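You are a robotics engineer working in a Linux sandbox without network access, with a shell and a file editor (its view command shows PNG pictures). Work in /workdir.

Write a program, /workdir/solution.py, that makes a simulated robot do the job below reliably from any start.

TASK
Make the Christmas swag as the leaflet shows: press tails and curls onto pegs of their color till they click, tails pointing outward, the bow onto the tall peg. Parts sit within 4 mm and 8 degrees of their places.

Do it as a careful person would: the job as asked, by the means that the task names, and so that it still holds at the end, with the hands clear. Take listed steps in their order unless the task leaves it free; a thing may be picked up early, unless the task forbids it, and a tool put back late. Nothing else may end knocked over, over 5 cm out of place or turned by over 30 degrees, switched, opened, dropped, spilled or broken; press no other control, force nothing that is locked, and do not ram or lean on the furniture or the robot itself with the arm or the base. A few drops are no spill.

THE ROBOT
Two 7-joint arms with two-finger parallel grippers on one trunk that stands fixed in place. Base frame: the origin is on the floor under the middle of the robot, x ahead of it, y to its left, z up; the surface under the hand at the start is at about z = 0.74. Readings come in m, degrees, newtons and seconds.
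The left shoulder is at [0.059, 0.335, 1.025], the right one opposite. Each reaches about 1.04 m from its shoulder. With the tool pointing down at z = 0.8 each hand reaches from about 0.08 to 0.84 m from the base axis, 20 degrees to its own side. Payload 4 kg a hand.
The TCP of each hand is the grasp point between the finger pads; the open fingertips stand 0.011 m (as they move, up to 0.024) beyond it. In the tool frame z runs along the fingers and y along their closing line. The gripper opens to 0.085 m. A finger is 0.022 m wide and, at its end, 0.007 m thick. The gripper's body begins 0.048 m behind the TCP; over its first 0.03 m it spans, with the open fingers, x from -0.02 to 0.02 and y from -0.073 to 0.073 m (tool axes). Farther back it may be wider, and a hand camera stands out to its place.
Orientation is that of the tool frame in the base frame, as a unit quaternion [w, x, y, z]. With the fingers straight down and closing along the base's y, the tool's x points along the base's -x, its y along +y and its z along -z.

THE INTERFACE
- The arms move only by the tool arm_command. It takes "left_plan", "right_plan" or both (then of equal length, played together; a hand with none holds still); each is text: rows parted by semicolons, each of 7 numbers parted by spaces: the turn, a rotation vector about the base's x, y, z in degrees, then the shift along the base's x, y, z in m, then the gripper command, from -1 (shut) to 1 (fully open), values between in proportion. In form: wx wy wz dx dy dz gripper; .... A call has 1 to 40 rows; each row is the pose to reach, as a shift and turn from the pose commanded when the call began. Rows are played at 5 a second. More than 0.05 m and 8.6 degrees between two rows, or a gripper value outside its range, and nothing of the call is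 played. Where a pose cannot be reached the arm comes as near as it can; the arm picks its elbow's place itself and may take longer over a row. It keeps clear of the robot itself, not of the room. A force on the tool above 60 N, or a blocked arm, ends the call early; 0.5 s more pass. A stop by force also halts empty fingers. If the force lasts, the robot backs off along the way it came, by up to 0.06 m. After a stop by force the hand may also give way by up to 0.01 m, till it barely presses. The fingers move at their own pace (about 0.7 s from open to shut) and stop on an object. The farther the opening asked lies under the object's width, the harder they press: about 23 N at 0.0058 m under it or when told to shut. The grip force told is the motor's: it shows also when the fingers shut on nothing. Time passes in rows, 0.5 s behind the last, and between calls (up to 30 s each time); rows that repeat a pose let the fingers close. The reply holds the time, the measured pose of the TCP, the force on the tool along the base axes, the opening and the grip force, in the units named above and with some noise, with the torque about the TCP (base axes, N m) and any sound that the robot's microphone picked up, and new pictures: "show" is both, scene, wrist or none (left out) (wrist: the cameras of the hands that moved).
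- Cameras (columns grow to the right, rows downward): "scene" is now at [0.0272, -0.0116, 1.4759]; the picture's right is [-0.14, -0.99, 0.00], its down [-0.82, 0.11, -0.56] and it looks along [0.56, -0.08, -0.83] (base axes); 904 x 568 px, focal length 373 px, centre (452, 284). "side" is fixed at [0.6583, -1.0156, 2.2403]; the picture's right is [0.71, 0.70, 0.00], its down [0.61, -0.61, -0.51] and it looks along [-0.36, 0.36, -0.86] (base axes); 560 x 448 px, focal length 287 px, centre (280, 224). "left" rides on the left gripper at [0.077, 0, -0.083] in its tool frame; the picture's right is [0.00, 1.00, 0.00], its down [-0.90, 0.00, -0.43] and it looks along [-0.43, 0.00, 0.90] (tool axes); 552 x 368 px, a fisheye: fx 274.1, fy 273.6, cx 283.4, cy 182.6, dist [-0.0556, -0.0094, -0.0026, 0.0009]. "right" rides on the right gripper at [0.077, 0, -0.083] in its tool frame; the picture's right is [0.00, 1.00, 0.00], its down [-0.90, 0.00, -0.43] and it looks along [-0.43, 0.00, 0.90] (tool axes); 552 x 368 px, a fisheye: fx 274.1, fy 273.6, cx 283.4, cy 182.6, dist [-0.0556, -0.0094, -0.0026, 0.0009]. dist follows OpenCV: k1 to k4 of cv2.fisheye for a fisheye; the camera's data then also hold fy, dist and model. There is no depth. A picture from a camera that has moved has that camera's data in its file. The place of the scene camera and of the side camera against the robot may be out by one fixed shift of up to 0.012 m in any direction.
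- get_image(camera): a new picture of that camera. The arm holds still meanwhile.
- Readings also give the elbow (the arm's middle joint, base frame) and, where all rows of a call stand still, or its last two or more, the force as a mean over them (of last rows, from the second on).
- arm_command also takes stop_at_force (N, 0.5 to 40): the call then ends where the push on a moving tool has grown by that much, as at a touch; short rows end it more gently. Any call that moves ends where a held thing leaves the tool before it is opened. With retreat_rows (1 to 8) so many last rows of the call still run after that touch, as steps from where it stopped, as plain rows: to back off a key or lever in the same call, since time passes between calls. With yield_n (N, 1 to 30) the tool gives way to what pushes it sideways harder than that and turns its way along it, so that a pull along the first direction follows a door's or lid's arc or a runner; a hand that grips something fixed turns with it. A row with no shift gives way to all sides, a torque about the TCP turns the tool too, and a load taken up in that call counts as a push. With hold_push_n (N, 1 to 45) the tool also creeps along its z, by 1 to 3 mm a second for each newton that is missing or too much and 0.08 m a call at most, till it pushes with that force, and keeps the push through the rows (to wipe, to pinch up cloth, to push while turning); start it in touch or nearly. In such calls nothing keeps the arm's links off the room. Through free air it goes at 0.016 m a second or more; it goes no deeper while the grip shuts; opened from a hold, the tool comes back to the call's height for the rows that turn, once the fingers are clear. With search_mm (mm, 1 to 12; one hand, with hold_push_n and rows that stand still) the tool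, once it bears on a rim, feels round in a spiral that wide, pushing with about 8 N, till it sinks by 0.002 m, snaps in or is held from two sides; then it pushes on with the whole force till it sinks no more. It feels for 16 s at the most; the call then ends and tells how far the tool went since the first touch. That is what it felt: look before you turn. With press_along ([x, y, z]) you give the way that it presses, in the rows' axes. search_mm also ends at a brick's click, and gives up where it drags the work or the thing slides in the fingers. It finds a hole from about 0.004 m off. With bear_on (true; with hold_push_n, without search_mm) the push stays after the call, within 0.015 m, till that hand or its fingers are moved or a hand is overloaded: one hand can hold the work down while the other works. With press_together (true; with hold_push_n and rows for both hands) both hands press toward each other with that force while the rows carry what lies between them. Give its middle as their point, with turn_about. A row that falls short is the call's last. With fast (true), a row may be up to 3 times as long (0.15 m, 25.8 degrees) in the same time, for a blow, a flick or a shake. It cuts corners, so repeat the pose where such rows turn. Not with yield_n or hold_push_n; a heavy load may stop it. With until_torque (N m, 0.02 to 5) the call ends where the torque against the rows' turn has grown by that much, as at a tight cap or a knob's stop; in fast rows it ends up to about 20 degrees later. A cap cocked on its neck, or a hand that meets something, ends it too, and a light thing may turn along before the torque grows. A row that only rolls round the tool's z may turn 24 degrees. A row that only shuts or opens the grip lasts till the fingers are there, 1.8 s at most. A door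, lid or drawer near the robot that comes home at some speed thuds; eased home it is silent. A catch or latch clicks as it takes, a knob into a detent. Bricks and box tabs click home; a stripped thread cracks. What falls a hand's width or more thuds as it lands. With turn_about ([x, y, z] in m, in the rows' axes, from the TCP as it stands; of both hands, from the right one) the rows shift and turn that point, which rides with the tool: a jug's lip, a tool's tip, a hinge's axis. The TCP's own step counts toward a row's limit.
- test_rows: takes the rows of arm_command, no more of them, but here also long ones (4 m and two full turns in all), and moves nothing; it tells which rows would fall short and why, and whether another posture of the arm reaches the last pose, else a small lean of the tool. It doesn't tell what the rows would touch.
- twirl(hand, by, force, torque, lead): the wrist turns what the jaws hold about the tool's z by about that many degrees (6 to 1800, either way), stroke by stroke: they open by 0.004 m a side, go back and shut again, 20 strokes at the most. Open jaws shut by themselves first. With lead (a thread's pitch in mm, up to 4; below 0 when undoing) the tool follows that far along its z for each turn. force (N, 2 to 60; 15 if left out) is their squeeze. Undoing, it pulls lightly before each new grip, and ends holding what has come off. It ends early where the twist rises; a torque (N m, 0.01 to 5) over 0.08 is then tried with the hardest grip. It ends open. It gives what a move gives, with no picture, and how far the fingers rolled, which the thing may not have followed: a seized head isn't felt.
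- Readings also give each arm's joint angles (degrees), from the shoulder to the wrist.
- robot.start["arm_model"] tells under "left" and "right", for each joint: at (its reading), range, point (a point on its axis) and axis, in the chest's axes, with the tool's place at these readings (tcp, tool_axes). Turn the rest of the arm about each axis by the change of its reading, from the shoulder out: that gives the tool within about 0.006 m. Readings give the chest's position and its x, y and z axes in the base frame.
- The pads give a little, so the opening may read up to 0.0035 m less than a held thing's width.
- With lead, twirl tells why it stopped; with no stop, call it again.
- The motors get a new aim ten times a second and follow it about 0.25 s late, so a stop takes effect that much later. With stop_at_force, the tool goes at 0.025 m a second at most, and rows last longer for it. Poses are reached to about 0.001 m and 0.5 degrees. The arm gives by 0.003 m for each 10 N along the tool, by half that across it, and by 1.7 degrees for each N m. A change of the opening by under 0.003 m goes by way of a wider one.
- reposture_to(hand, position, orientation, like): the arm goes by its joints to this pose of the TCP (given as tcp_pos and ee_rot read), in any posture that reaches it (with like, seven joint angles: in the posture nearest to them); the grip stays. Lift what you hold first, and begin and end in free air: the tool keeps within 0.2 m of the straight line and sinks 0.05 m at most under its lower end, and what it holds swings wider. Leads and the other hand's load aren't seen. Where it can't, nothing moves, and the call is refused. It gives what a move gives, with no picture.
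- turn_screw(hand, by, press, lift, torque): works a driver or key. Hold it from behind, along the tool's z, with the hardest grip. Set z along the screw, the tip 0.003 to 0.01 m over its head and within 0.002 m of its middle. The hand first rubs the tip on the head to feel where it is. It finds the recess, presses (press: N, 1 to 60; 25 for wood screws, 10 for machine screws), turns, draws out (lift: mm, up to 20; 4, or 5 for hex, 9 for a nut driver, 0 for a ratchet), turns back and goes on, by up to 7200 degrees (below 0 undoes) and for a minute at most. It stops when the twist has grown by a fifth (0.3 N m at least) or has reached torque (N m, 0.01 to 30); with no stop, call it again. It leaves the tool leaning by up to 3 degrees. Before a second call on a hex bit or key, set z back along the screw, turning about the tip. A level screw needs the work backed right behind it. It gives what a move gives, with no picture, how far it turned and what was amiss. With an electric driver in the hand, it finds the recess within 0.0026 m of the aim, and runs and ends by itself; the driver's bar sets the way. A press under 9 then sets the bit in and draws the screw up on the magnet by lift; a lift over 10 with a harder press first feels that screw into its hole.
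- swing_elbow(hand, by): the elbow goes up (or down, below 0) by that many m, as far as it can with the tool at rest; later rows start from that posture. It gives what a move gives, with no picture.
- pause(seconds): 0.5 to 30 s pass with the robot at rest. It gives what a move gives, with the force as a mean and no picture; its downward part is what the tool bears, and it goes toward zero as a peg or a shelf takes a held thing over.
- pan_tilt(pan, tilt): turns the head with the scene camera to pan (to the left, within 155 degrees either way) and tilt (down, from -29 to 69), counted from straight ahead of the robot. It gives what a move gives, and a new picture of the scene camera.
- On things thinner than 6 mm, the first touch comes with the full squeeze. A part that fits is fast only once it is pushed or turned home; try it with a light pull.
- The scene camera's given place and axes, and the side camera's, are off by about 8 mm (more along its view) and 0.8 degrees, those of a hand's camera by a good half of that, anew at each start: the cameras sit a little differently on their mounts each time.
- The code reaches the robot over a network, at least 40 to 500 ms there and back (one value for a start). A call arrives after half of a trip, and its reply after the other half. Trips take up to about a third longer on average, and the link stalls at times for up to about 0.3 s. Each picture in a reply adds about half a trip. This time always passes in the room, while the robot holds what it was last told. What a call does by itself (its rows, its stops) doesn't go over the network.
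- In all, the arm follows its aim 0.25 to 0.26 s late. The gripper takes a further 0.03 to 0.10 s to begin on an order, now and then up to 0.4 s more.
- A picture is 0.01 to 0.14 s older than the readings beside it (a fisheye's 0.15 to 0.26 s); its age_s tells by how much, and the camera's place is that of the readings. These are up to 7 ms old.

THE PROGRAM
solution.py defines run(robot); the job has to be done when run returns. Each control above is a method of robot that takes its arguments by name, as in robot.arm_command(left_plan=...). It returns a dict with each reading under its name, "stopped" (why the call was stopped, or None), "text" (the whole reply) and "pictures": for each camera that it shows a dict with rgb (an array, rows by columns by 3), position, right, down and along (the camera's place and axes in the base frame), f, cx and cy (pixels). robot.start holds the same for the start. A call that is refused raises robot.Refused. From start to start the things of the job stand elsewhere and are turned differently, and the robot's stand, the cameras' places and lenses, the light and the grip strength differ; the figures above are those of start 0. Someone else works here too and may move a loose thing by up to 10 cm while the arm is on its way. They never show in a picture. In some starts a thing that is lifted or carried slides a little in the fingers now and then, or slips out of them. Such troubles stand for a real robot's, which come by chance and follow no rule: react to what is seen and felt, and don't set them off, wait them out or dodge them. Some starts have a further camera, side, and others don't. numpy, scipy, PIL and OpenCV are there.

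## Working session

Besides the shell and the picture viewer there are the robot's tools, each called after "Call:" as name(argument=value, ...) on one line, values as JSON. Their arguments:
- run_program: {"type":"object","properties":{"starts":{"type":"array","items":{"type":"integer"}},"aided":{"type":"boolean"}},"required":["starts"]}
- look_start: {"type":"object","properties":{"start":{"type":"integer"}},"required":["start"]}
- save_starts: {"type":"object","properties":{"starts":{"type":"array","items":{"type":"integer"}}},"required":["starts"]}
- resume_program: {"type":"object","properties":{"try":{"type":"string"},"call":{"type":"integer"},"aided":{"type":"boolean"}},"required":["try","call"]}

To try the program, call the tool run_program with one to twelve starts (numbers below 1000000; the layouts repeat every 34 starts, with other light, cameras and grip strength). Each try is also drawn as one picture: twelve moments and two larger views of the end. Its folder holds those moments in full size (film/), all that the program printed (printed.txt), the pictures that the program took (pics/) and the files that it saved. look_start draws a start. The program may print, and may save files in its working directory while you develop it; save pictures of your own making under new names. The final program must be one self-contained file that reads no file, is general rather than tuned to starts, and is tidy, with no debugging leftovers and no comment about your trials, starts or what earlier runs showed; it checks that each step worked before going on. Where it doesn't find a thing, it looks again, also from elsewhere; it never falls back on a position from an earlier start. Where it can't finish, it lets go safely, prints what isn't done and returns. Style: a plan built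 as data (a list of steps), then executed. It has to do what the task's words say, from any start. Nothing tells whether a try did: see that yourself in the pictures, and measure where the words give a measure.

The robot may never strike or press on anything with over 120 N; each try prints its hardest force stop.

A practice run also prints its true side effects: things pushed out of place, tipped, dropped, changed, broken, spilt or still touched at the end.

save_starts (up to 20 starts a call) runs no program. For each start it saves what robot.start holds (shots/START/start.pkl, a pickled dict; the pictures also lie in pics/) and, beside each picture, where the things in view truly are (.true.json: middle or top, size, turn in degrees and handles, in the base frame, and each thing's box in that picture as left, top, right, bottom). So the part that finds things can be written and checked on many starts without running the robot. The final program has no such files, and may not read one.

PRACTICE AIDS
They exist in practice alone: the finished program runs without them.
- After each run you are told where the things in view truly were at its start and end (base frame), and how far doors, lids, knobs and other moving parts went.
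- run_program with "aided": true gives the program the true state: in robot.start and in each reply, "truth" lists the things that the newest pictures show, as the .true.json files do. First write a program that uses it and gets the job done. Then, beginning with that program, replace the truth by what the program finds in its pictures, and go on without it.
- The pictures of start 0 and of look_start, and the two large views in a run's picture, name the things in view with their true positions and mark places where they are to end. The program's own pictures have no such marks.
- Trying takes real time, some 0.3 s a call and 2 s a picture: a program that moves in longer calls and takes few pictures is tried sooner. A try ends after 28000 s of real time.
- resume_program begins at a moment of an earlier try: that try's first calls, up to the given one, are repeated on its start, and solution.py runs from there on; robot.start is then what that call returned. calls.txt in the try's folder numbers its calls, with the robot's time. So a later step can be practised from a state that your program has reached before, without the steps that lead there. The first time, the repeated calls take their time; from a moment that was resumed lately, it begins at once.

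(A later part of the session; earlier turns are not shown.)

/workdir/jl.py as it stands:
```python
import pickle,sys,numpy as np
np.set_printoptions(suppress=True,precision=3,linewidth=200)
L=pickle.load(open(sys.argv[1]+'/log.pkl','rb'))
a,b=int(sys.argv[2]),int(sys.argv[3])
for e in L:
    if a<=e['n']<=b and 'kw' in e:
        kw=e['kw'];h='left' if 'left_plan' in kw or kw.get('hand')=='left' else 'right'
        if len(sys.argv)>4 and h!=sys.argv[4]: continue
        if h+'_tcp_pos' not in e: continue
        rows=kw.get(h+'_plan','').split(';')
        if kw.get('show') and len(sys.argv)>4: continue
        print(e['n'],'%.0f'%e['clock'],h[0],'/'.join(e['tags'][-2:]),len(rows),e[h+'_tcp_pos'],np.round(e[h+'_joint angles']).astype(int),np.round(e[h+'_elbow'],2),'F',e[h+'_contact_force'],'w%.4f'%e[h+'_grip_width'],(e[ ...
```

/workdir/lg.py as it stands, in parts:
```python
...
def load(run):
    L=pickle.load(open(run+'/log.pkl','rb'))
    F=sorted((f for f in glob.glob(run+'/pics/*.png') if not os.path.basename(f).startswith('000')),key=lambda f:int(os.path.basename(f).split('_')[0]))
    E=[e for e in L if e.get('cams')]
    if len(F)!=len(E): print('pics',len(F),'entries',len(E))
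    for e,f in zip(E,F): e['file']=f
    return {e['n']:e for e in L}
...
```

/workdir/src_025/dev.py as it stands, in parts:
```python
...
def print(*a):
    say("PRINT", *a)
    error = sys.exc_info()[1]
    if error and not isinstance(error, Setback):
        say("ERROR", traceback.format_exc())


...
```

```bash
cd /workdir && sed -n 330,641p src/p4_world.py
```

```text
    def crowding(self, least):
        """How far the frame has to come toward the robot till the parts on it keep this far from the leaflet."""
        terrain, ways = Terrain(carry(self.leaflet, LEAFLET_BULK), self.table), span(0, 0.12, 0.003)
        bulk = np.concatenate([self.part_on(peg).bulk[::9] for peg in self.free_pegs()])
        return ways[np.argmax(terrain.room(np.array([shift(-way) for way in ways]), bulk) >= least)]

    def free_spots(self, kind, terrain):
        """Places with room for a part, clear of seats, doubts and the table's edges, the roomiest first."""
        free = np.zeros(terrain.SHAPE, np.uint8)
        rows, columns = np.unravel_index(terrain.cells(self.table + [[0.07, 0.06], [0, 0]]), terrain.SHAPE)
        free[rows[0]:rows[1], columns[0]:columns[1]] = 1
        free[terrain.heights > TABLE_Z + 0.002] = 0
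        for peg in self.free_pegs():
            seat = self.part_on(peg)
            free.ravel()[terrain.cells(np.concatenate([seat.bulk, carry(seat.pose, PEG_ROOM)]))] = 0
        for place in self.doubts:
            free.ravel()[terrain.cells(place + PEG_ROOM)] = 0
        room, spots = cv2.distanceTransform(free, cv2.DIST_L2, 5) * terrain.CELL, []
        while len(spots) < 20 and room.max() > kind.radius + 0.015:
            cell = np.unravel_index(room.argmax(), room.shape)
            spots.append(shift(*terrain.CORNER + np.multiply(cell, terrain.CELL), TABLE_Z))
            cv2.circle(room, (int(cell[1]), int(cell[0])), 45, 0, -1)
        return spots

    def learn_frame(self, views):
        """Take the colours of the bare frame from pictures of it."""
        flat = frame_outline(0.0025, 0.012)
        own = np.c_[flat, np.full(len(flat), 0.005)]
        points, colours = carry(self.frame, own), []
        for view in views:
            pixels = view.project(points)
            poor = ~view.seen(pixels) | (view.slant(points) > 55)
            colours.append(np.ma.array(view.lookup(view.rgb, pixels), mask=np.repeat(poor, 3)))
        self.bare_frame = np.c_[own, np.ma.median(np.ma.stack(colours), 0).filled(0.7)]

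    def backed(self, view, parts=()):
        """The view, with the leaflet masked, against the frame, the parts that it bears and the given loose ones."""
        view = view.without([carry(self.leaflet, tile) for tile in LEAFLET_TILES])
        looks = [placed(look_of(part.name, 0.0025), part.pose) for part in [*self.seated(), *parts]]
        return view.against(np.concatenate([placed(self.bare_frame, self.frame), *looks]), self.table)

    @staticmethod
    def sighting(name, pose, views, blurs=(0.004, 0.002), free=False):
        pose, score, share = settle(name, pose, views, blurs, free=free)
        part = Part(name, pose, score=score if share > 0.6 else 0.0)
        part.slant = views[0].slant(part.middle)
        return part

    @staticmethod
    def in_view(part, view):
        return view.slant(part.middle) < 40 and view.seen(view.project(part.bulk[::50])).mean() > 0.85

    def observe(self, view):
        """Bring the list of loose parts up to date with one picture."""
        backed = self.backed(view)
        checked = [part for part in self.loose if self.in_view(part, backed)]
        for part in checked:
            seen = self.sighting(part.name, part.pose, [backed])
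            if seen.score < part.kind.least - 0.15:
                self.lose(part)
            elif seen.slant <= part.slant or apart(seen.pose, part.pose) > 0.008 or not seen.sure:
                part.pose, part.slant, part.score = seen.pose, seen.slant, seen.score
        sure = [part for part in checked if part.sure and part in self.loose]
        backed, needed = self.backed(view, sure), {PART_FOR[peg.colour] for peg in self.free_pegs()}
        sightings = [self.sighting(finder.name, pose, [backed]) for finder in self.finders if finder.name in needed
                     for pose in finder.candidates(backed, view.eye, self.table, 0.35)[:6]
                     if self.in_view(Part(finder.name, pose), backed)]
        for seen in sorted(sightings, key=lambda part: -part.score):
            self.enter(seen, sure)

    def enter(self, seen, apart_from, allowance=0.0):
        """Put a sighting in the place of what was known there, if it is better; it may touch the parts named."""
        rivals = [part for part in self.loose if part.coincides(seen) or part.overlaps(seen) and part not in apart_from]
        if (seen.score > max([seen.kind.least - allowance] + [part.score for part in rivals])
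                and not any(seen.coincides(part) for part in self.seated()) and not self.behind_leaflet(seen)):
            self.loose = [part for part in self.loose if part not in rivals] + [seen]

    def oddities(self, view, least):
        """The places in view whose colour nothing known explains, the oddest first."""
        backed, offsets = self.backed(view, self.loose), span(-0.2, 0.2, 0.005)
        places = grid(view.eye[0] + offsets, view.eye[1] + offsets, [TABLE_Z + 0.025]).reshape(len(offsets), -1, 3)
        pixels, blur = view.project(places), 0.008 * view.focal[0] / (view.eye[2] - TABLE_Z)
        shown, odd = (view.lookup(one.feature_image(blur), pixels) * (0.5, 1, 1) for one in (view, backed))
        odd = np.linalg.norm(odd, axis=-1) - 0.5 * np.linalg.norm(shown - odd, axis=-1)
        odd *= backed.seen(pixels) & (view.slant(places) < 33)
        peaks = (odd == ndimage.maximum_filter(odd, 21)) & (odd > least)
        return list(places[peaks][np.argsort(-odd[peaks])])

    def guesses(self, name, point, floor, views):
        """Rough poses of a part that lies at about this height near point, from the first view, with their scores."""
        kind = KINDS[name]
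        for attitude in kind.rests + kind.tumbles:
            finder = Finder(name, shift(z=floor) @ laid(kind, attitude), size=80)
            parts = [Part(name, pose) for pose in finder.candidates(views[0], point, self.table, 0.2)]
            for part in [part for part in parts if np.hypot(*(part.middle - point)[:2]) < 0.075 + floor / 3][:2]:
                sight = views[0].eye - part.middle
                raised = np.array([shift(*sight * height / sight[2]) @ part.pose
                                   for height in span(-floor / 3, 0.06 - floor / 3, 0.01)])
                scores = sum(Template(name, raised[3], view, 0.005).scores(raised)[0] for view in views)
                scores -= [4 * self.sunk(Part(name, pose)) for pose in raised]
                yield Part(name, raised[scores.argmax()], score=scores.max())

    def sunk(self, part):
        """The share of a part that would be inside the curls on the frame."""
        points = carry(part.pose, look_of(part.name, 0.0025)[::3, :3])
        inside = np.zeros(len(points), bool)
        for curl in [other for other in self.seated() if other.kind is CURL]:
            offsets = points - curl.pose[:3, 3]
            inside |= (np.hypot(offsets[:, 0], offsets[:, 1]) < 0.021) & (offsets[:, 2] < 0.068)
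        return inside.mean()

    def identify(self, names, point, views):
        """The part near point that explains the views best, however it lies, or None. The first view is from above."""
        views = [self.backed(view, self.certain()) for view in views]
        beneath = [part for part in self.seated() + self.loose if np.hypot(*(part.middle - point)[:2]) < 0.12]
        floors = (0, 0.08) if any(part.kind is not TAIL for part in beneath) else (0,)
        guesses = [guess for name in names for floor in floors for guess in self.guesses(name, point, floor, views)]
        leaning = [self.sighting(guess.name, guess.pose, views, (0.005, 0.003, 0.002), free=True)
                   for guess in sorted(guesses, key=lambda guess: -guess.score)[:6]]
        resting = [self.sighting(finder.name, pose, views) for finder in self.finders if finder.name in names
                   for pose in finder.candidates(views[0], point, self.table, 0.2)[:8]
                   if np.hypot(*(Part(finder.name, pose).middle - point)[:2]) < 0.075]
        resting = [part for part in resting if not self.on_frame(part)]
        return max([part for part in resting + leaning if self.sunk(part) < 0.08], default=None,
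                   key=lambda part: part.score + 0.04 * (part in resting))

    def admit(self, identified):
        if identified:
            self.enter(identified, self.certain(), 0.1)

    def certain(self):
        return [part for part in self.loose if part.sure]

    def refine(self, part, view):
        """Fit a part that stands free exactly to a close view of it."""
        view = self.backed(view, [other for other in self.loose if other is not part])
        if part.kind is CURL:
            part.pose = max((part.pose @ turn(z=angle) for angle in range(0, 180, 15)),
                            key=lambda pose: Template(part.name, pose, view, 0.003).scores(pose[None])[0][0])
        part.pose = settle(part.name, part.pose, [view], (0.002, 0.0012))[0]

    def named(self, name):
        return [part for part in self.loose if part.name == name]

    def successor(self, part):
        """The loose part of the same name that is now where this one was, or None."""
        near = [other for other in self.named(part.name) if apart(shift(*other.middle), shift(*part.middle)) < 0.05]
        return min(near, key=lambda other: np.linalg.norm(other.middle - part.middle), default=None)

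    def shortage(self):
        """The names of the parts that are still needed but not known."""
        needed = Counter(PART_FOR[peg.colour] for peg in self.free_pegs())
        return needed - Counter(part.name for part in self.loose)

    def pegs_in(self, view):
        """The pegs that this view should show, bare or by a tail's cap, and where it does (None if it does not)."""
        terrain, rim = self.terrain(*PEGS), lathe([(0.014, DISC_Z), (0.014, DISC_Z + 0.001)], 0.006)
        places = {}
        for peg in PEGS:
            capped = peg in self.filled and self.part_on(peg).kind is TAIL
            if capped or peg not in self.filled and peg.colour != "tall":
                pose = self.frame @ shift(peg.x, peg.y) @ turn(z=peg.heading)
                outline = carry(pose, rim + (0, 0, 0.034 * capped))
                if (view.slant(pose[:3, 3]) < 48 and view.seen(view.project(outline)).all()
                        and not terrain.hides(view.eye, outline).any()):
                    places[peg] = locate_peg(view, peg.colour + " cap" * capped, pose)
        return places

    def follow_frame(self, view, focus):
        """Fit the frame to the pegs in view, the bare ones near the focus peg (if any) above all.

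        True if the pegs are about where they were, False if not, None if too few are in view to tell.
        """
        places = self.pegs_in(view)
        seen = {peg: place for peg, place in places.items() if place is not None}
        if focus not in seen and len(seen) < 2 and len(places) < 3:
            return None
        if len(seen) < 0.5 * len(places):
            return False
        own, moved = np.array([(peg.x, peg.y, 0) for peg in seen]), on_table(self.frame)
        doubt = np.array([[0.0004 + 0.0006 * (peg in self.filled)
                           + 0.003 * (np.hypot(peg.x - focus.x, peg.y - focus.y) if focus else 0.2)] for peg in seen])

        def misfit(values):
            return np.r_[((carry(moved(values), own) - list(seen.values())) / doubt).ravel(), values[2]]

        self.frame = moved(least_squares(misfit, np.zeros(3), loss="soft_l1").x)
        return True


# ---------------------------------------------------------------- planning

RELEASE = 0.007
Transfer = namedtuple("Transfer", "cost arm grip goal")
NO_TRANSFER = Transfer(np.inf, None, None, None)


def cost_of(transfer):
    return transfer.cost


def load_of(arm):
    """The hand and what it holds, as points in tool axes."""
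    hand = hand_bulk(round(max(arm.opening, arm.asked), 3))
    return hand if arm.hold is None else np.concatenate([hand, arm.hold.bulk])


def lifted(stances, load, level):
    """The stances, raised as far as it takes to bring the load over this level."""
    stances = np.array(stances, float, ndmin=2)
    stances[:, 2] += np.maximum(0, level - stances[:, 2] - (poses_of(stances)[:, 2, :3] @ load.T).min(1))
    return stances


class Access:
    """What it costs an arm to take each of the grips on a part at one pose, to pick it up or to let it go.

    The room round the hand is costly to check, so it is added to a grip's cost only on demand.
    """

    def __init__(self, arm, grips, pose, terrain, picking=False, surcharge=0.0):
        self.arm, self.grips, self.pose, self.terrain, self.picking = arm, grips, pose, terrain, picking
        self.hands = pose @ np.array([grip.pose for grip in grips])
        self.widths = np.array([grip.width + (grip.spread if picking else RELEASE) for grip in grips])
        stances = arm.in_range(stances_of(self.hands))
        self.yaws, self.checked = stances[:, 3], np.zeros(len(grips), bool)
        lift = terrain.level + 0.005 - pose[2, 3]
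        strain = np.maximum(*(arm.strain(stances + (0, 0, z, 0, 0, 0), terrain.wall) for z in (0, lift)))
        self.costs = (surcharge + strain + np.where(abs(stances[:, 5]) > 40, np.inf, abs(stances[:, 5]) / 30)
                      + 3 * (abs(stances[:, None] - arm.spoilt) < (0.01, 0.01, 0.01, 20, 8, 8)).all(2).sum(1))
        if picking:
            self.costs += [grip.cost for grip in grips]

    def check(self, indices=None, daring=False):
        """Add the cost of the room round the hand. If daring, the fingers may graze things, at a price."""
        indices = np.arange(len(self.grips)) if indices is None else indices
        indices = indices[~self.checked[indices] & np.isfinite(self.costs[indices])]
        for width in set(self.widths[indices]):
            some, bulk = indices[self.widths[indices] == width], hand_bulk(width, self.picking)
            room = self.terrain.room(self.hands[some], bulk)
            grazing = 7 + 100 * self.terrain.intrusion(self.hands[some], bulk) if daring else np.inf
            self.costs[some] += np.where(room > 0, np.interp(room, self.terrain.MARGINS, [4, 2, 0.8, 0.3, 0]), grazing)
        self.checked[indices] = True
        return self

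    def cheapest(self):
        return Transfer(self.costs.min(), self.arm, self.grips[self.costs.argmin()], self.pose)


def best_transfer(picks, goals):
    """The cheapest way in which one arm, with one grip, serves one of the picks and one of the goals."""
    best = NO_TRANSFER
    for pick in picks:
        for goal in [goal for goal in goals if goal.arm is pick.arm]:
            while True:
                totals = pick.costs + goal.costs + abs(pick.yaws - goal.yaws) / 400
                order = np.argsort(totals)[:12]
                order = order[totals[order] < best.cost]
                if not len(order):
                    break
                if pick.checked[order[0]] and goal.checked[order[0]]:
                    best = Transfer(totals[order[0]], pick.arm, pick.grips[order[0]], goal.pose)
                    break
                pick.check(order)
                goal.check(order)
    return best


def find_route(arm, goal, terrain):
    """Stances that lead from where the arm is to goal, over everything: straight if may be, else by a hub.

    None if there is no such way.
    """
    load = load_of(arm)
    start, end = lifted([arm.stance, goal], load, terrain.level)
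    ways = [[start, end]]
    for x, y in grid([0.38, 0.48, 0.58], arm.side * span(-0.1, 0.5, 0.1)):
        hubs = [(x, y, 0.9, yaw, 0, 0) for yaw in np.linspace(start[3], end[3], 3)]
        first, middle, last = lifted(hubs, load, terrain.level)
        ways += [[start, middle, end], [start, first, last, end]]
    least = min(0.014, *terrain.room(poses_of([start, end]), load, 0.012))
    for route in sorted((lifted(line_through(way), load, terrain.level) for way in ways), key=len):
        if (np.isfinite(arm.strain(route[:-1], terrain.wall)).all()
                and terrain.room(poses_of(route), load, 0.012).min() >= least):
            return line_through([arm.stance, start, *route, goal], 0.046, 7.8)
    return None


def find_viewpoint(arm, point, radius, terrain, near, height=0.24, slant=0, bearing=None):
    """A stance like near from which the hand's camera sees a ball of this radius at about this slant and bearing."""
    load, outlook = load_of(arm), arm.outlook()
    offsets = span(-0.18, 0.18, 0.03)
    choices = grid(point[0] + offsets, point[1] + offsets, [max(TABLE_Z, point[2] - 0.05) + height],
                   near[3] + np.array([0, 25, -25, 60, -60, 120, -120, 180]), [near[4], 0, 13, 26, 40], [0])
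    choices[:, :3] -= poses_of(choices)[:, :3, :3] @ arm.camera[:3, 3]
    choices = arm.in_range(choices)
    costs = arm.strain(choices, terrain.wall) / 2 + abs(choices - near)[:, 3:5].sum(1) / 80
    choices, costs = lifted(choices[np.isfinite(costs)], load[::5], terrain.level), costs[np.isfinite(costs)]
    poses = poses_of(choices)
    lines = point - (poses @ arm.camera)[:, :3, 3]
    pixels = outlook.project(((point - poses[:, :3, 3])[:, None] @ poses[:, :3, :3])[:, 0])
    leeway = outlook.lookup(cv2.distanceTransform(np.uint8(outlook.clear), cv2.DIST_L2, 5), pixels)
    costs += np.maximum(0, outlook.focal[0] * radius / np.linalg.norm(lines, axis=1) + 14 - leeway) / 6
    if bearing is None:
        costs += abs(angle_between(lines, np.array([0, 0, -1])) - slant) / 8
    else:
        costs += angle_between(lines, -(turn(z=bearing) @ turn(y=slant))[:3, 2]) / 6
    for index in np.argsort(costs)[:400]:
        if (np.isfinite(arm.strain(choices[index], terrain.wall)[0])
                and terrain.room(poses[[index]], load, 0.012)[0] >= 0.014):
            return choices[index]
    raise Setback(f"no viewpoint for the {arm.name} hand")
```

```bash
cd /workdir && cat s.py d.sh pv.py ck.py | head -120; ls; ls -d */025* 2>/dev/null | head -20
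```

```text
# compact story of a dev run: s.py 015_0 [from to]
import sys,re
name=sys.argv[1];a,b=(map(int,sys.argv[2:4]) if len(sys.argv)>3 else (0,99999))
out=[];keys=[]
for l in open('/workdir/runs/%s/dev.txt'%name.replace('_','_start')):
    m=re.match(r'\s*[\d.]+ #(\d+)\s+(.*)',l)
    if not m or not a<=int(m[1])<=b: continue
    t=m[2]
    if re.match(r'PRINT|frame (True|None)|held|STEP|set down|stock \d+ short \{\}|calib|table|scene|leaflet|room|LAYOUT|SETBACK.*slipped',t) or int(m[1])<8: continue
    t=re.sub(r'(-?\d\.\d{4})',lambda m:'%d'%round(float(m[1])*1000),t);t=re.sub(r' y(-?\d+)\.\d',r' y\1',t)
    t=re.sub(r"[\[\]'()]| 740| t0\b|arm_command stopped in row \d+|; the commanded.*one|tw \[.*?\]|\.0\b| s0",' ',t)
    t=re.sub(r'identify .*?\d\s+(?=[a-z]{3} ?\d|$)','id ',t);t=re.sub(r'\s+',' ',t).replace('choose ','').replace('SETBACK','SB').replace('touches ','x').replace('the ','')
    key=re.sub(r'[-\d. ]','',t)
    if 'None thud' in t: continue
    keys.append(key)
    if 'SNAP' not in t and keys[-12:].count(key)>2 and not re.match('[lr] ',t.strip()): out[-1]+='~';continue
    if "SNAP" in t and out and re.match(r'#\d+ [lr] ',out[-1]) and 'STAGE' not in out[-1]: out.pop()
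    out.append('#%s %s'%(m[1],t.strip()[:100]))
print(' | '.join(out))
#!/bin/bash
# d.sh RUN_START from to
grep -v PRINT /workdir/runs/${1/_/_start}/dev.txt | awk -v a=$2 -v b=$3 '{n=substr($2,2)+0; if(n>=a&&n<=b)print}' | sed -E 's/^ *[0-9.]+ //; s/0.7400 //g; s/ +/ /g; s/[()'"'"',]//g' | cut -c1-${4:-130}
# pv.py RUN:n[,n..] ... -> montage of the pictures at or after those calls
from lg import *
ims=[];lab=[]
for a in sys.argv[1:]:
    run,ns=a.split(':');run='runs/'+run.replace('_','_start');L=load(run)
    for n in ns.split(','):
        n=int(n)
        step=1 if n>0 else -1;n=abs(n)
        while 'state' not in L[n]: n+=step
        v,sc,h=view_of(run,L,n);im=drawn(v,sc)
        for p in sc.loose+([Part(h.name,v.tool@h.pose)] if h else []):
            a_,b_,c_=np.int32(v.project(carry(p.pose,[(0,0,0),(0,0,0.03),(0.03,0,0.03)])));cv2.polylines(im,[np.array([a_,b_,c_])],False,(255,0,0),1)
        ims.append(im);lab.append(f"{run[-2:]} {n} {L[n]['tags'][1:3]}")
mont(ims,3,0.85,labels=lab)
# ck.py RUN : setbacks and clicks of each start
import sys,glob,re
for r in sorted(glob.glob('/workdir/runs/%s_start*'%sys.argv[1])):
    t=open(r+'/dev.txt').read()
    print(r.split('start')[1],'snaps',t.count('SNAP'),'pecks',sum(int(x) for x in re.findall(r'touches (\d+)',t)),'stage',t.count('STAGE'),'resc',t.count('RESCUE'),'id',t.count('identify'),'w',re.findall(r'weight (\S+)',t),'ERR'*t.count('ERROR'),[('#'+n+' '+re.sub(r'the |\d+|;.*','',x)[:38]) for n,x in re.findall(r'#(\d+) SETBACK (.*)',t)][:8])
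ba.py
build.sh
cal0.pkl
cal10.pkl
cal2.py
cal8.pkl
ck.py
cm.py
cm2.py
cm3.py
cm4.py
curlq.npy
d.sh
dist.pkl
ed.py
elbow.pkl
er.py
ex
fake.py
fitcurl.py
geo.py
gs.py
holds.pkl
jl.py
lg.py
ly.py
ly2.py
maps.pkl
mkascii.py
mkmaps.py
mkrs.py
mont.py
ov.py
pf.py
pics
prof.py
pv.py
rows.pkl
runs
s.py
scene1.pkl
scenes.pkl
scenes2.pkl
shots
solution.py
src
src_013
src_014
src_015
src_017
src_018
src_018b
src_020
src_021
src_022
src_025
start0
sw.py
sweep.pkl
sweep.py
t1.py
t10.py
t11.py
t12.py
t13.py
t14.py
t15.py
t16.py
t17.py
t18.py
t19.py
t2.py
t20.py
t21.py
t22.py
t23.py
t24.py
t25.py
t26.py
t27.py
t28.py
t29.py
t3.py
t30.py
t31.py
t32.py
t33.py
t34.py
t35.py
t36.py
t37.py
t38.py
t39.py
t4.py
t40.py
t41.py
t42.py
t5.py
t6.py
t7.py
t8.py
t9.py
th.py
ti.py
tr.py
v
runs/025_start68
runs/025_start71
runs/025_start74
runs/025_start75
runs/025_start76
runs/025_start77
runs/025_start78
runs/025_start80
runs/025_start82
runs/025_start84
runs/025_start86
runs/025_start88
```

```bash
cd /workdir && python3 s.py 025_80 140 430; echo; ./d.sh 025_80 270 312 200; echo; grep -n ERROR -A8 runs/025_start78/dev.txt | head -30
```

```text
#143 l dot 314 706 y102 .89 c3.5 ln -0 -0 | #169 SB dotted tail sits badly in fingers | #173 reposture_to left 53.7, 32.4, 77.6, 78.9, -31.6, 93 , -169.9 -6.8, 13.4, 0.5, 64.8, -6.9, 52.1, 8.7 | #178 !! left hand : held thing left tool | #203 SNAP 3 x3 | #226 SNAP 4 x1 | #247 SNAP 5 x1 | #271 SNAP 6 x1 | #293 SNAP 7 x1 | #300 l str 371 -224 y178 .94 c1.6 ln -0 -0 | #308 !! left hand : held thing left tool thud, thud | #366 id str 390 803 807 y32 t130 .12 lv0.90 | #398 id str 830 349 864 y50 t51 .19 lv0.90 | #420 stock 11 short { striped tail : 1} | #420 SB no striped tail is to be found

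#271 SNAP 6 touches 1
#271 STEP press a striped tail onto the white peg at -0.047 -0.094
#274 choose r str0.3198 -0.4452 y101.2 t0 s0.95 c2.1 tw [ 46. 230.] ln 10.0 10.0 
#281 held w0.0159 0.0009 0.0000 0.0014 y0.4 t1
#285 frame True 0.4223 0.1825 y80.3 t0 0.0009 0.0000 0.0014 y0.4 t1
#287 frame True 0.4226 0.1821 y80.4 t0 0.0005 0.0000 0.0023 y-2.7 t4
#293 SNAP 7 touches 1
#293 STEP press a striped tail onto the white peg at +0.220 +0.000
#300 choose l str0.3706 -0.2239 y178.2 t0 s0.94 c1.6 tw [ 59. 252.] ln -0.0 -0.0 
#307 held w0.0160 0.0000 0.0000 0.0005 y-0.1 t0
#308 !! arm_command stopped in row 10 left hand: the held thing left the tool; the commanded pose is now the measured one thud thud []
#308 SETBACK the striped tail slipped out of the fingers

152:1081.9 #568 ERROR Traceback (most recent call last):
153-  File "solution.py", line 2173, in regroup
154-    self.rise(arm)
155-    ~~~~~~~~~^^^^^
156-  File "solution.py", line 2298, in wrapper
157-    result = plain(self, *a, **k)
158-  File "solution.py", line 1736, in rise
159-    arm.follow(line_through([arm.stance, *lifted(arm.stance, load_of(arm), self.scene.level())], 0.025))
160-    ~~~~~~~~~~^^^^^^^^^^^^^^^^^^^^^^^^^^^^^^^^^^^^^^^^^^^^^^^^^^^^^^^^^^^^^^^^^^^^^^^^^^^^^^^^^^^^^^^^^^
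```

```bash
cd /workdir && python3 s.py 025_88 100 520; echo; ./d.sh 025_76 540 575 220
```

```text
#109 SNAP 1 x1 | #132 SNAP 2 x1 | #155 SNAP 3 x1 | #158 NONE dot 776 432 y106 .92 | #158 RESCUE l c4.2 w16+10 -6 -2 36 -165 -15 0 | #184 id dot 681 437 745 y86 t36 .86 lv0.90 | #184 NONE dot 681 437 745 y86 t36 .86 | #184 RESCUE l c6.5 w16+10 -1 -2 39 -150 -45 0 | #193 weight 0.17 | #215 id dot 710 498 745 y-132 t41 .83 lv0.90 | #215 NONE dot 710 498 745 y-132 t41 .83~ | #223 SB fingers did not close on dotted tail as they should~~~ | #261 id jut 644 416 766 y78 t90 .83 lv0.88~ | #270 weight 0.09~~~ | #294 SB fingers met something by dotted tail~~~ | #315 weight 0.09~~~ | #337 SB fingers met something by dotted tail~~~ | #358 weight -0.03~~~ | #384 weight 0.02~~~ | #409 SB fingers met something by dotted tail~~~ | #426 SB fingers met something by dotted tail~~~~~~~~~~~~~~~

#540 SNAP 18 touches 2
#540 STEP press a bow onto the tall peg at -0.160 +0.000
#543 choose r bow0.8203 -0.3218 y-125.1 t0 s0.92 c2.2 tw [222. 232.] ln 20.0 20.0 
#550 held w0.0224 0.0000 0.0038 -0.0002 y-0.2 t0
#551 !! arm_command None None [right hand out of reach approached as far as the arm can: row 5 row 5: joint 4 at its end 1 is at the shoulder; short by 0.032 m and 0.0 degrees]
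#551 SETBACK the right arm fell short
#553 !! arm_command None None [right hand out of reach approached as far as the arm can: row 1 row 1: joint 4 at its end 1 is at the shoulder; short by 0.024 m and 0.0 degrees]
#553 SETBACK the right arm fell short
#555 !! arm_command None None [right hand out of reach approached as far as the arm can: row 1 row 1: joint 4 at its end 1 is at the shoulder; short by 0.012 m and 0.0 degrees]
#555 SETBACK the right arm fell short
#563 set down bow0.7547 -0.3536 0.7406 y-90.1 t0 s0.00
#565 choose r bow0.7520 -0.3517 y-90.5 t0 s0.90 c1.1 tw [179. 228.] ln 10.0 10.0 
#572 held w0.0224 0.0000 0.0028 -0.0000 y-0.2 t0
```

```bash
cd /workdir && cat lg.py | head -60; sed -n 1,179p src/dev.py | head -80; sed -n 305,312p runs/025_start80/calls.txt | cut -c1-900
```

```text
# helpers to replay logged pictures of dev runs
from t3 import *
import json,glob
def load(run):
    L=pickle.load(open(run+'/log.pkl','rb'))
    F=sorted((f for f in glob.glob(run+'/pics/*.png') if not os.path.basename(f).startswith('000')),key=lambda f:int(os.path.basename(f).split('_')[0]))
    E=[e for e in L if e.get('cams')]
    if len(F)!=len(E): print('pics',len(F),'entries',len(E))
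    for e,f in zip(E,F): e['file']=f
    return {e['n']:e for e in L}
def scene_of(st):
    sc=Scene.__new__(Scene);sc.table,sc.leaflet,sc.frame=st['table'],st['leaflet'],st['frame'].copy()
    sc.filled=tuple(Peg(*p) for p in st['filled']);sc.loose=[Part(*p) for p in st["loose"]];sc.doubts=[];return sc
def view_of(run,L,n):
    e=L[n];st=e['state'];c=st['arm'];p=dict(e['cams'][c]);p['rgb']=cv2.imread(e['file'])[...,::-1]
    v=View(p);v.tool=st['tool'];v.hidden=[carry(v.tool,box_points(b,0.01)) for b in hand_boxes(st["opening"])]
    hold=st['hold'] and Hold(*st['hold'][:3])

    return v.mounted(st['mount'],st['table']),scene_of(st),hold
def drawn(v,sc=None):
    im=np.clip(v.rgb*200,0,255).astype(np.uint8)[...,::-1].copy()
    e=cv2.morphologyEx(v.clear,cv2.MORPH_GRADIENT,np.ones((2,2)))>0;im[e]=(255,255,0)
    if sc:
        for peg in PEGS:
            cv2.circle(im,tuple(np.int32(v.project(carry(sc.frame,(peg.x,peg.y,DISC_Z))))),2,(255,0,255),-1)
    return im


# ================================================================ development add-on
import sys, pickle, time, traceback, inspect
LOG, TAGS, OUT = [], [], open("dev.txt", "w")
BEGAN, REAL = time.time(), 4800
LAST = {"clock": 0, "n": 0}


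def say(*words):
    OUT.write("%6.1f #%d " % (LAST["clock"], LAST["n"]) + " ".join(str(w) for w in words) + "\n")
    OUT.flush()


class Stop(BaseException):
    pass


class Spy:
    def __init__(self, robot):
        self._r, self.start, self.Refused = robot, robot.start, robot.Refused
        LOG.append({"n": 0, "tags": (), **{k: v for k, v in robot.start.items() if k != "pictures"}})

    def __getattr__(self, name):
        def call(**kw):
            t0 = time.time()
            try:
                reply = getattr(self._r, name)(**kw)
            except self._r.Refused as e:
                say("REFUSED", name, str(e)[:200], str(kw)[:200])
                LAST["refused"] = LAST.get("refused", 0) + 1
                if LAST["refused"] > 3:
                    raise Stop()
                raise
            LAST["n"] += 1
            if time.time() - BEGAN > REAL:
                raise Stop()
            LAST["clock"] = reply.get("clock", LAST["clock"])
            entry = {k: v for k, v in reply.items() if k != "pictures"}
            entry.update(real=time.time() - BEGAN, took=time.time() - t0, cpu=time.process_time(), n=LAST["n"], call=name, kw=kw, tags=tuple(TAGS),
                         cams={c: {k: v for k, v in p.items() if k != "rgb"} for c, p in (reply.get("pictures") or {}).items()})
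            LOG.append(entry)
            if name in ("swing_elbow", "reposture_to"):
                say("  ", name, kw["hand"], LOG[-2][kw["hand"] + "_joint angles"], reply[kw["hand"] + "_joint angles"])
            if reply.get("stopped") and "as much as" not in reply["stopped"] or "out of reach" in reply["text"] or reply.get("heard") not in (None, "snap"):
                say("!!", name, reply.get("stopped"), reply.get("heard"), [l for l in reply["text"].split("\n") if "reach" in l])
            return reply
        return call


def pose_text(T):
    return "(%.4f %.4f %.4f y%.1f t%.0f)" % (*T[:3, 3], heading(T), tilt(T))


def traced(cls, name, after=None):
    plain = getattr(cls, name)

    def wrapper(self, *a, **k):
        TAGS.append(name)
        try:
            result = plain(self, *a, **k)
        finally:
            TAGS.pop()
        if after:
            after(self, result, *a)
        return result
    setattr(cls, name, wrapper)


def after_picture(job, view, arm):
    s = job.scene
    LOG[-1]["state"] = dict(arm=arm.name, mount=arm.mount.copy(), tool=view.tool, table=s.table.copy(), frame=s.frame.copy(),
                            leaflet=s.leaflet.copy(), filled=[tuple(p) for p in s.filled], opening=arm.opening,
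                            loose=[(p.name, p.pose.copy(), p.slant, p.score) for p in s.loose],
                            hold=arm.hold and (arm.hold.name, arm.hold.pose.copy(), arm.hold.width))


def part_text(p):
    return "%s%s s%.2f" % (p.name[:3], pose_text(p.pose), p.score)

305 682.6 s arm_command
306 683.8 s arm_command
307 685.4 s arm_command
308 688.0 s arm_command
309 689.8 s arm_command
310 690.8 s arm_command
311 693.7 s arm_command
312 697.2 s arm_command
```

```bash
cd /workdir && diff src_021/p4_world.py src/p4_world.py | grep -n -B3 -A12 "level" | head -80
```

```text
(no output)
```

```bash
cd /workdir; python3 jl.py runs/025_start80 304 310 left 2>&1 | cut -c1-250 | head; python3 - <<'E'
import pickle,numpy as np
L={e['n']:e for e in pickle.load(open('/workdir/runs/025_start80/log.pkl','rb'))}
for n in range(304,311):
    e=L[n];print(n,e['tags'],e['left_tcp_pos'],e['left_ee_rot'],e['left_grip_width'],e.get('stopped'))
print(L[308]['kw']['left_plan'].replace(';','\n'))
st=[e['state'] for e in L.values() if 'state' in e and e['n']<308][-1]
print(st['table'],st['frame'])
E
grep -n "def level" -A10 src_021/p4_world.py; grep -n "CARRY_Z =" src/*.py; grep -n "CARRY_Z" src/*.py | head
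```

```text
304 681 l mount/pick_up 9 [0.3786, -0.2245, 0.772] [ 46  66 -36  57  36  67 103] [0.33 0.06 1.2 ] F [-0.6, 0.0, -1.1] w0.0398  
305 683 l mount/pick_up 4 [0.3787, -0.2246, 0.7724] [ 46  66 -36  58  36  67 103] [0.33 0.06 1.2 ] F [-0.8, -0.5, -0.5] w0.0160  
307 685 l mount/pick_up 3 [0.3787, -0.2251, 0.7934] [ 46  64 -37  57  35  69 103] [0.33 0.06 1.21] F [0.2, 0.0, -0.1] w0.0160  
308 688 l press_on/travel 10 [0.3876, -0.1589, 0.9356] [ 41  47 -35  62  26  77  82] [0.3  0.14 1.31] F [0.9, 1.6, -0.1] w0.0000 stopped in row 10 (left hand): thud, thud
309 690 l regroup 4 [0.3866, -0.16, 0.935] [ 41  48 -35  62  26  77  82] [0.3  0.14 1.31] F [-0.5, -0.3, 0.2] w0.0119  
310 691 l regroup/rise 1 [0.3866, -0.16, 0.935] [ 41  48 -35  62  26  77  82] [0.3  0.14 1.31] F [-1.1, 0.3, 0.2] w0.0119  
304 ('mount', 'pick_up') [0.3786, -0.2245, 0.772] [-0.002, 0.016, 1.0, 0.002] 0.0398 None
305 ('mount', 'pick_up') [0.3787, -0.2246, 0.7724] [-0.002, 0.016, 1.0, 0.002] 0.016 None
306 ('mount', 'pick_up', 'picture') [0.3787, -0.2245, 0.7724] [-0.002, 0.016, 1.0, 0.002] 0.016 None
307 ('mount', 'pick_up') [0.3787, -0.2251, 0.7934] [-0.001, 0.016, 1.0, 0.002] 0.016 None
308 ('mount', 'press_on', 'travel') [0.3876, -0.1589, 0.9356] [0.001, -0.228, 0.974, 0.0] 0.0 stopped in row 10 (left hand): the held thing left the tool; the commanded pose is now the measured one
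309 ('regroup',) [0.3866, -0.16, 0.935] [0.0, -0.227, 0.974, 0.0] 0.0119 None
310 ('regroup', 'rise') [0.3866, -0.16, 0.935] [0.0, -0.227, 0.974, 0.0] 0.0119 None
-0.00000 -0.00000 -0.00000 0.00000 0.00000 0.03553 -1.00000
 -0.00000 -0.00000 -0.00000 0.00000 0.00000 0.07106 -1.00000
 -0.00000 -0.00000 -0.00000 0.00000 0.00000 0.10660 -1.00000
 -0.00000 -0.00000 -0.00000 0.00000 0.00000 0.14213 -1.00000
 -0.00594 0.00090 6.90327 0.00208 0.01622 0.14213 -1.00000
 -0.01199 0.00109 13.80655 0.00416 0.03243 0.14212 -1.00000
 -0.01811 0.00055 20.70982 0.00624 0.04865 0.14212 -1.00000
 -0.02425 -0.00072 27.61309 0.00833 0.06486 0.14212 -1.00000
 -0.03037 -0.00274 34.51637 0.01041 0.08108 0.14212 -1.00000
 -0.03642 -0.00551 41.41964 0.01249 0.09729 0.14212 -1.00000
[[ 0.228      -0.56095082]
 [ 0.928       0.82904918]] [[ 0.16620285 -0.98609158  0.          0.42257862]
 [ 0.98609158  0.16620285  0.          0.18213828]
 [ 0.          0.          1.          0.74      ]
 [ 0.          0.          0.          1.        ]]
290:    def level(self):
291-        """The height that clears all parts, also a lost one that may have come to lie on top of those on the frame."""
292-        tops = [part.bulk[:, 2].max() for part in self.loose]
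293-        if self.lost_at is not None:
294-            heap = max([TABLE_Z] + [part.bulk[:, 2].max() for part in self.seated()])
295-            tops += [heap + KINDS[name].size for name in self.shortage()]
296-        return max([CARRY_Z] + [top + 0.02 for top in tops])
297-
298-    def on_frame(self, part):
299-        """Whether the part's lowest points are over the frame."""
300-        low = part.bulk[part.bulk[:, 2] < part.bulk[:, 2].min() + 0.004]
src/p1_shapes.py:3:CARRY_Z = TABLE_Z + 0.115
src/p1_shapes.py:3:CARRY_Z = TABLE_Z + 0.115
src/p4_world.py:206:    def __init__(self, points, table, level=CARRY_Z):
src/p4_world.py:303:        return max([CARRY_Z] + [top + 0.02 for top in tops])
src/p5_job.py:62:        stance = np.array([*point[:2], CARRY_Z, 0, 0, 0])
```

View /workdir/runs/025_start80/film.png

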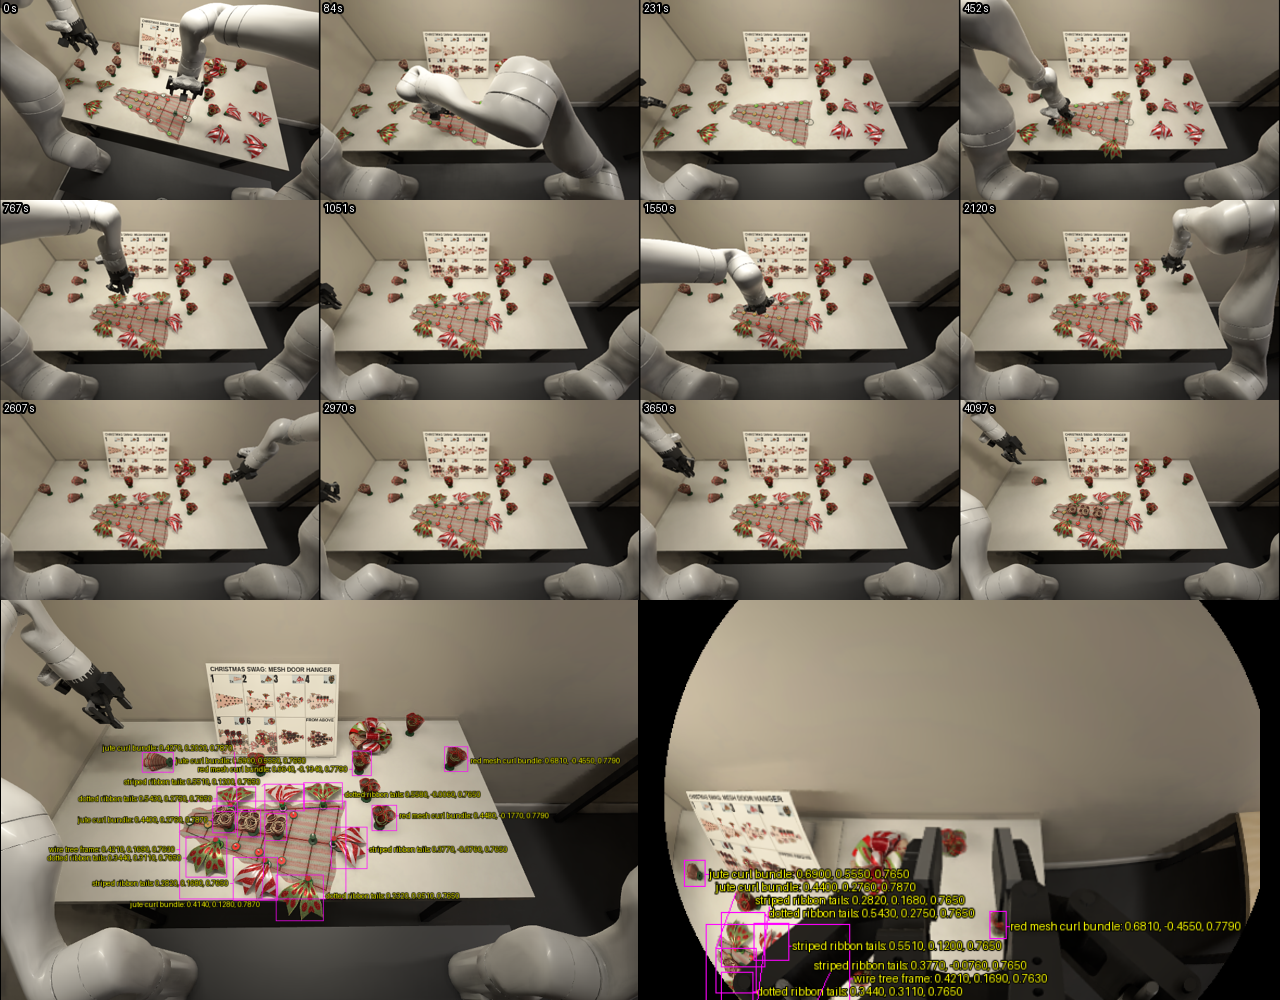

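```bash
cd /workdir && ./d.sh 025_88 155 340 170; python3 pv.py 025_88:158,161,163,166,176,184
```

```text
#155 SNAP 3 touches 1
#155 STEP press a dotted tail onto the green peg at +0.105 -0.059
#158 choose NONE dot0.7765 0.4320 y106.6 t0 s0.92
#158 RESCUE l c4.2 w16+10 [-6 -2 36] [-165 -15 0]
#166 held w0.0157 0.0014 -0.0004 0.0003 y4.5 t1
#172 set down dot0.6949 0.4284 0.7430 y90.1 t1 s0.00
#184 identify [dot] [0.695 0.47 ] dot0.6811 0.4373 0.7448 y86.7 t36 s0.86 lv0.90
#184 choose NONE dot0.6811 0.4373 0.7448 y86.7 t36 s0.86
#184 RESCUE l c6.5 w16+10 [-1 -2 39] [-150 -45 0]
#193 weight 0.17
#193 held w0.0153 0.0012 -0.0010 -0.0011 y0.1 t0
#202 set down dot0.7250 0.5016 0.7574 y-135.0 t1 s0.00
#215 identify [dot] [0.695 0.471] dot0.7098 0.4977 0.7452 y-132.4 t41 s0.83 lv0.90
#215 choose NONE dot0.7098 0.4977 0.7452 y-132.4 t41 s0.83
#215 RESCUE l c7.3 w16+10 [ 4 0 44] [-180 -45 0]
#223 SETBACK the fingers did not close on the dotted tail as they should
#238 identify [dot] [0.708 0.493] dot0.6947 0.4961 0.7483 y-94.5 t89 s0.80 lv0.90
#238 stock 17 short {}
#248 identify [dot] [0.712 0.461] dot0.6948 0.4960 0.7483 y-94.8 t89 s0.79 lv0.90
#250 stock 16 short {}
#250 choose NONE dot0.6943 0.4958 0.7483 y-93.8 t89 s0.74
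#261 identify [jut] [0.653 0.46 ] jut0.6438 0.4164 0.7660 y78.6 t90 s0.83 lv0.88
#261 RESCUE l c4.3 w78+7 [-16 0 39] [ 90 0 -90]
#270 weight 0.09
#270 held w0.0785 0.0015 0.0018 0.0000 y-0.1 t0
#276 set down jut0.5490 0.3497 0.7657 y27.1 t90 s0.00
#279 stock 16 short {}
#290 identify [dot] [0.712 0.462] dot0.6944 0.4959 0.7479 y-94.6 t89 s0.80 lv0.90
#290 choose NONE dot0.6944 0.4959 0.7479 y-94.6 t89 s0.80
#290 RESCUE l c11.2 w34+14 [ 10 -10 17] [45 0 90]
#294 SETBACK the fingers met something by the dotted tail
#307 identify [dot] [0.712 0.461] dot0.6948 0.4961 0.7475 y-95.1 t89 s0.80 lv0.90
#307 choose NONE dot0.6948 0.4961 0.7475 y-95.1 t89 s0.80
#307 RESCUE l c11.7 w34+14 [ 7 -13 17] [30 0 90]
#315 weight 0.09
#315 held w0.0345 -0.0005 0.0033 -0.0008 y-0.1 t0
#321 set down dot0.6768 0.5194 0.7714 y-95.4 t88 s0.00
#333 identify [dot] [0.693 0.477] dot0.6722 0.5258 0.7482 y-94.9 t89 s0.79 lv0.90
#333 choose NONE dot0.6722 0.5258 0.7482 y-94.9 t89 s0.79
#333 RESCUE l c11.2 w34+14 [ 10 -10 17] [45 0 90]
#337 SETBACK the fingers met something by the dotted tail
```

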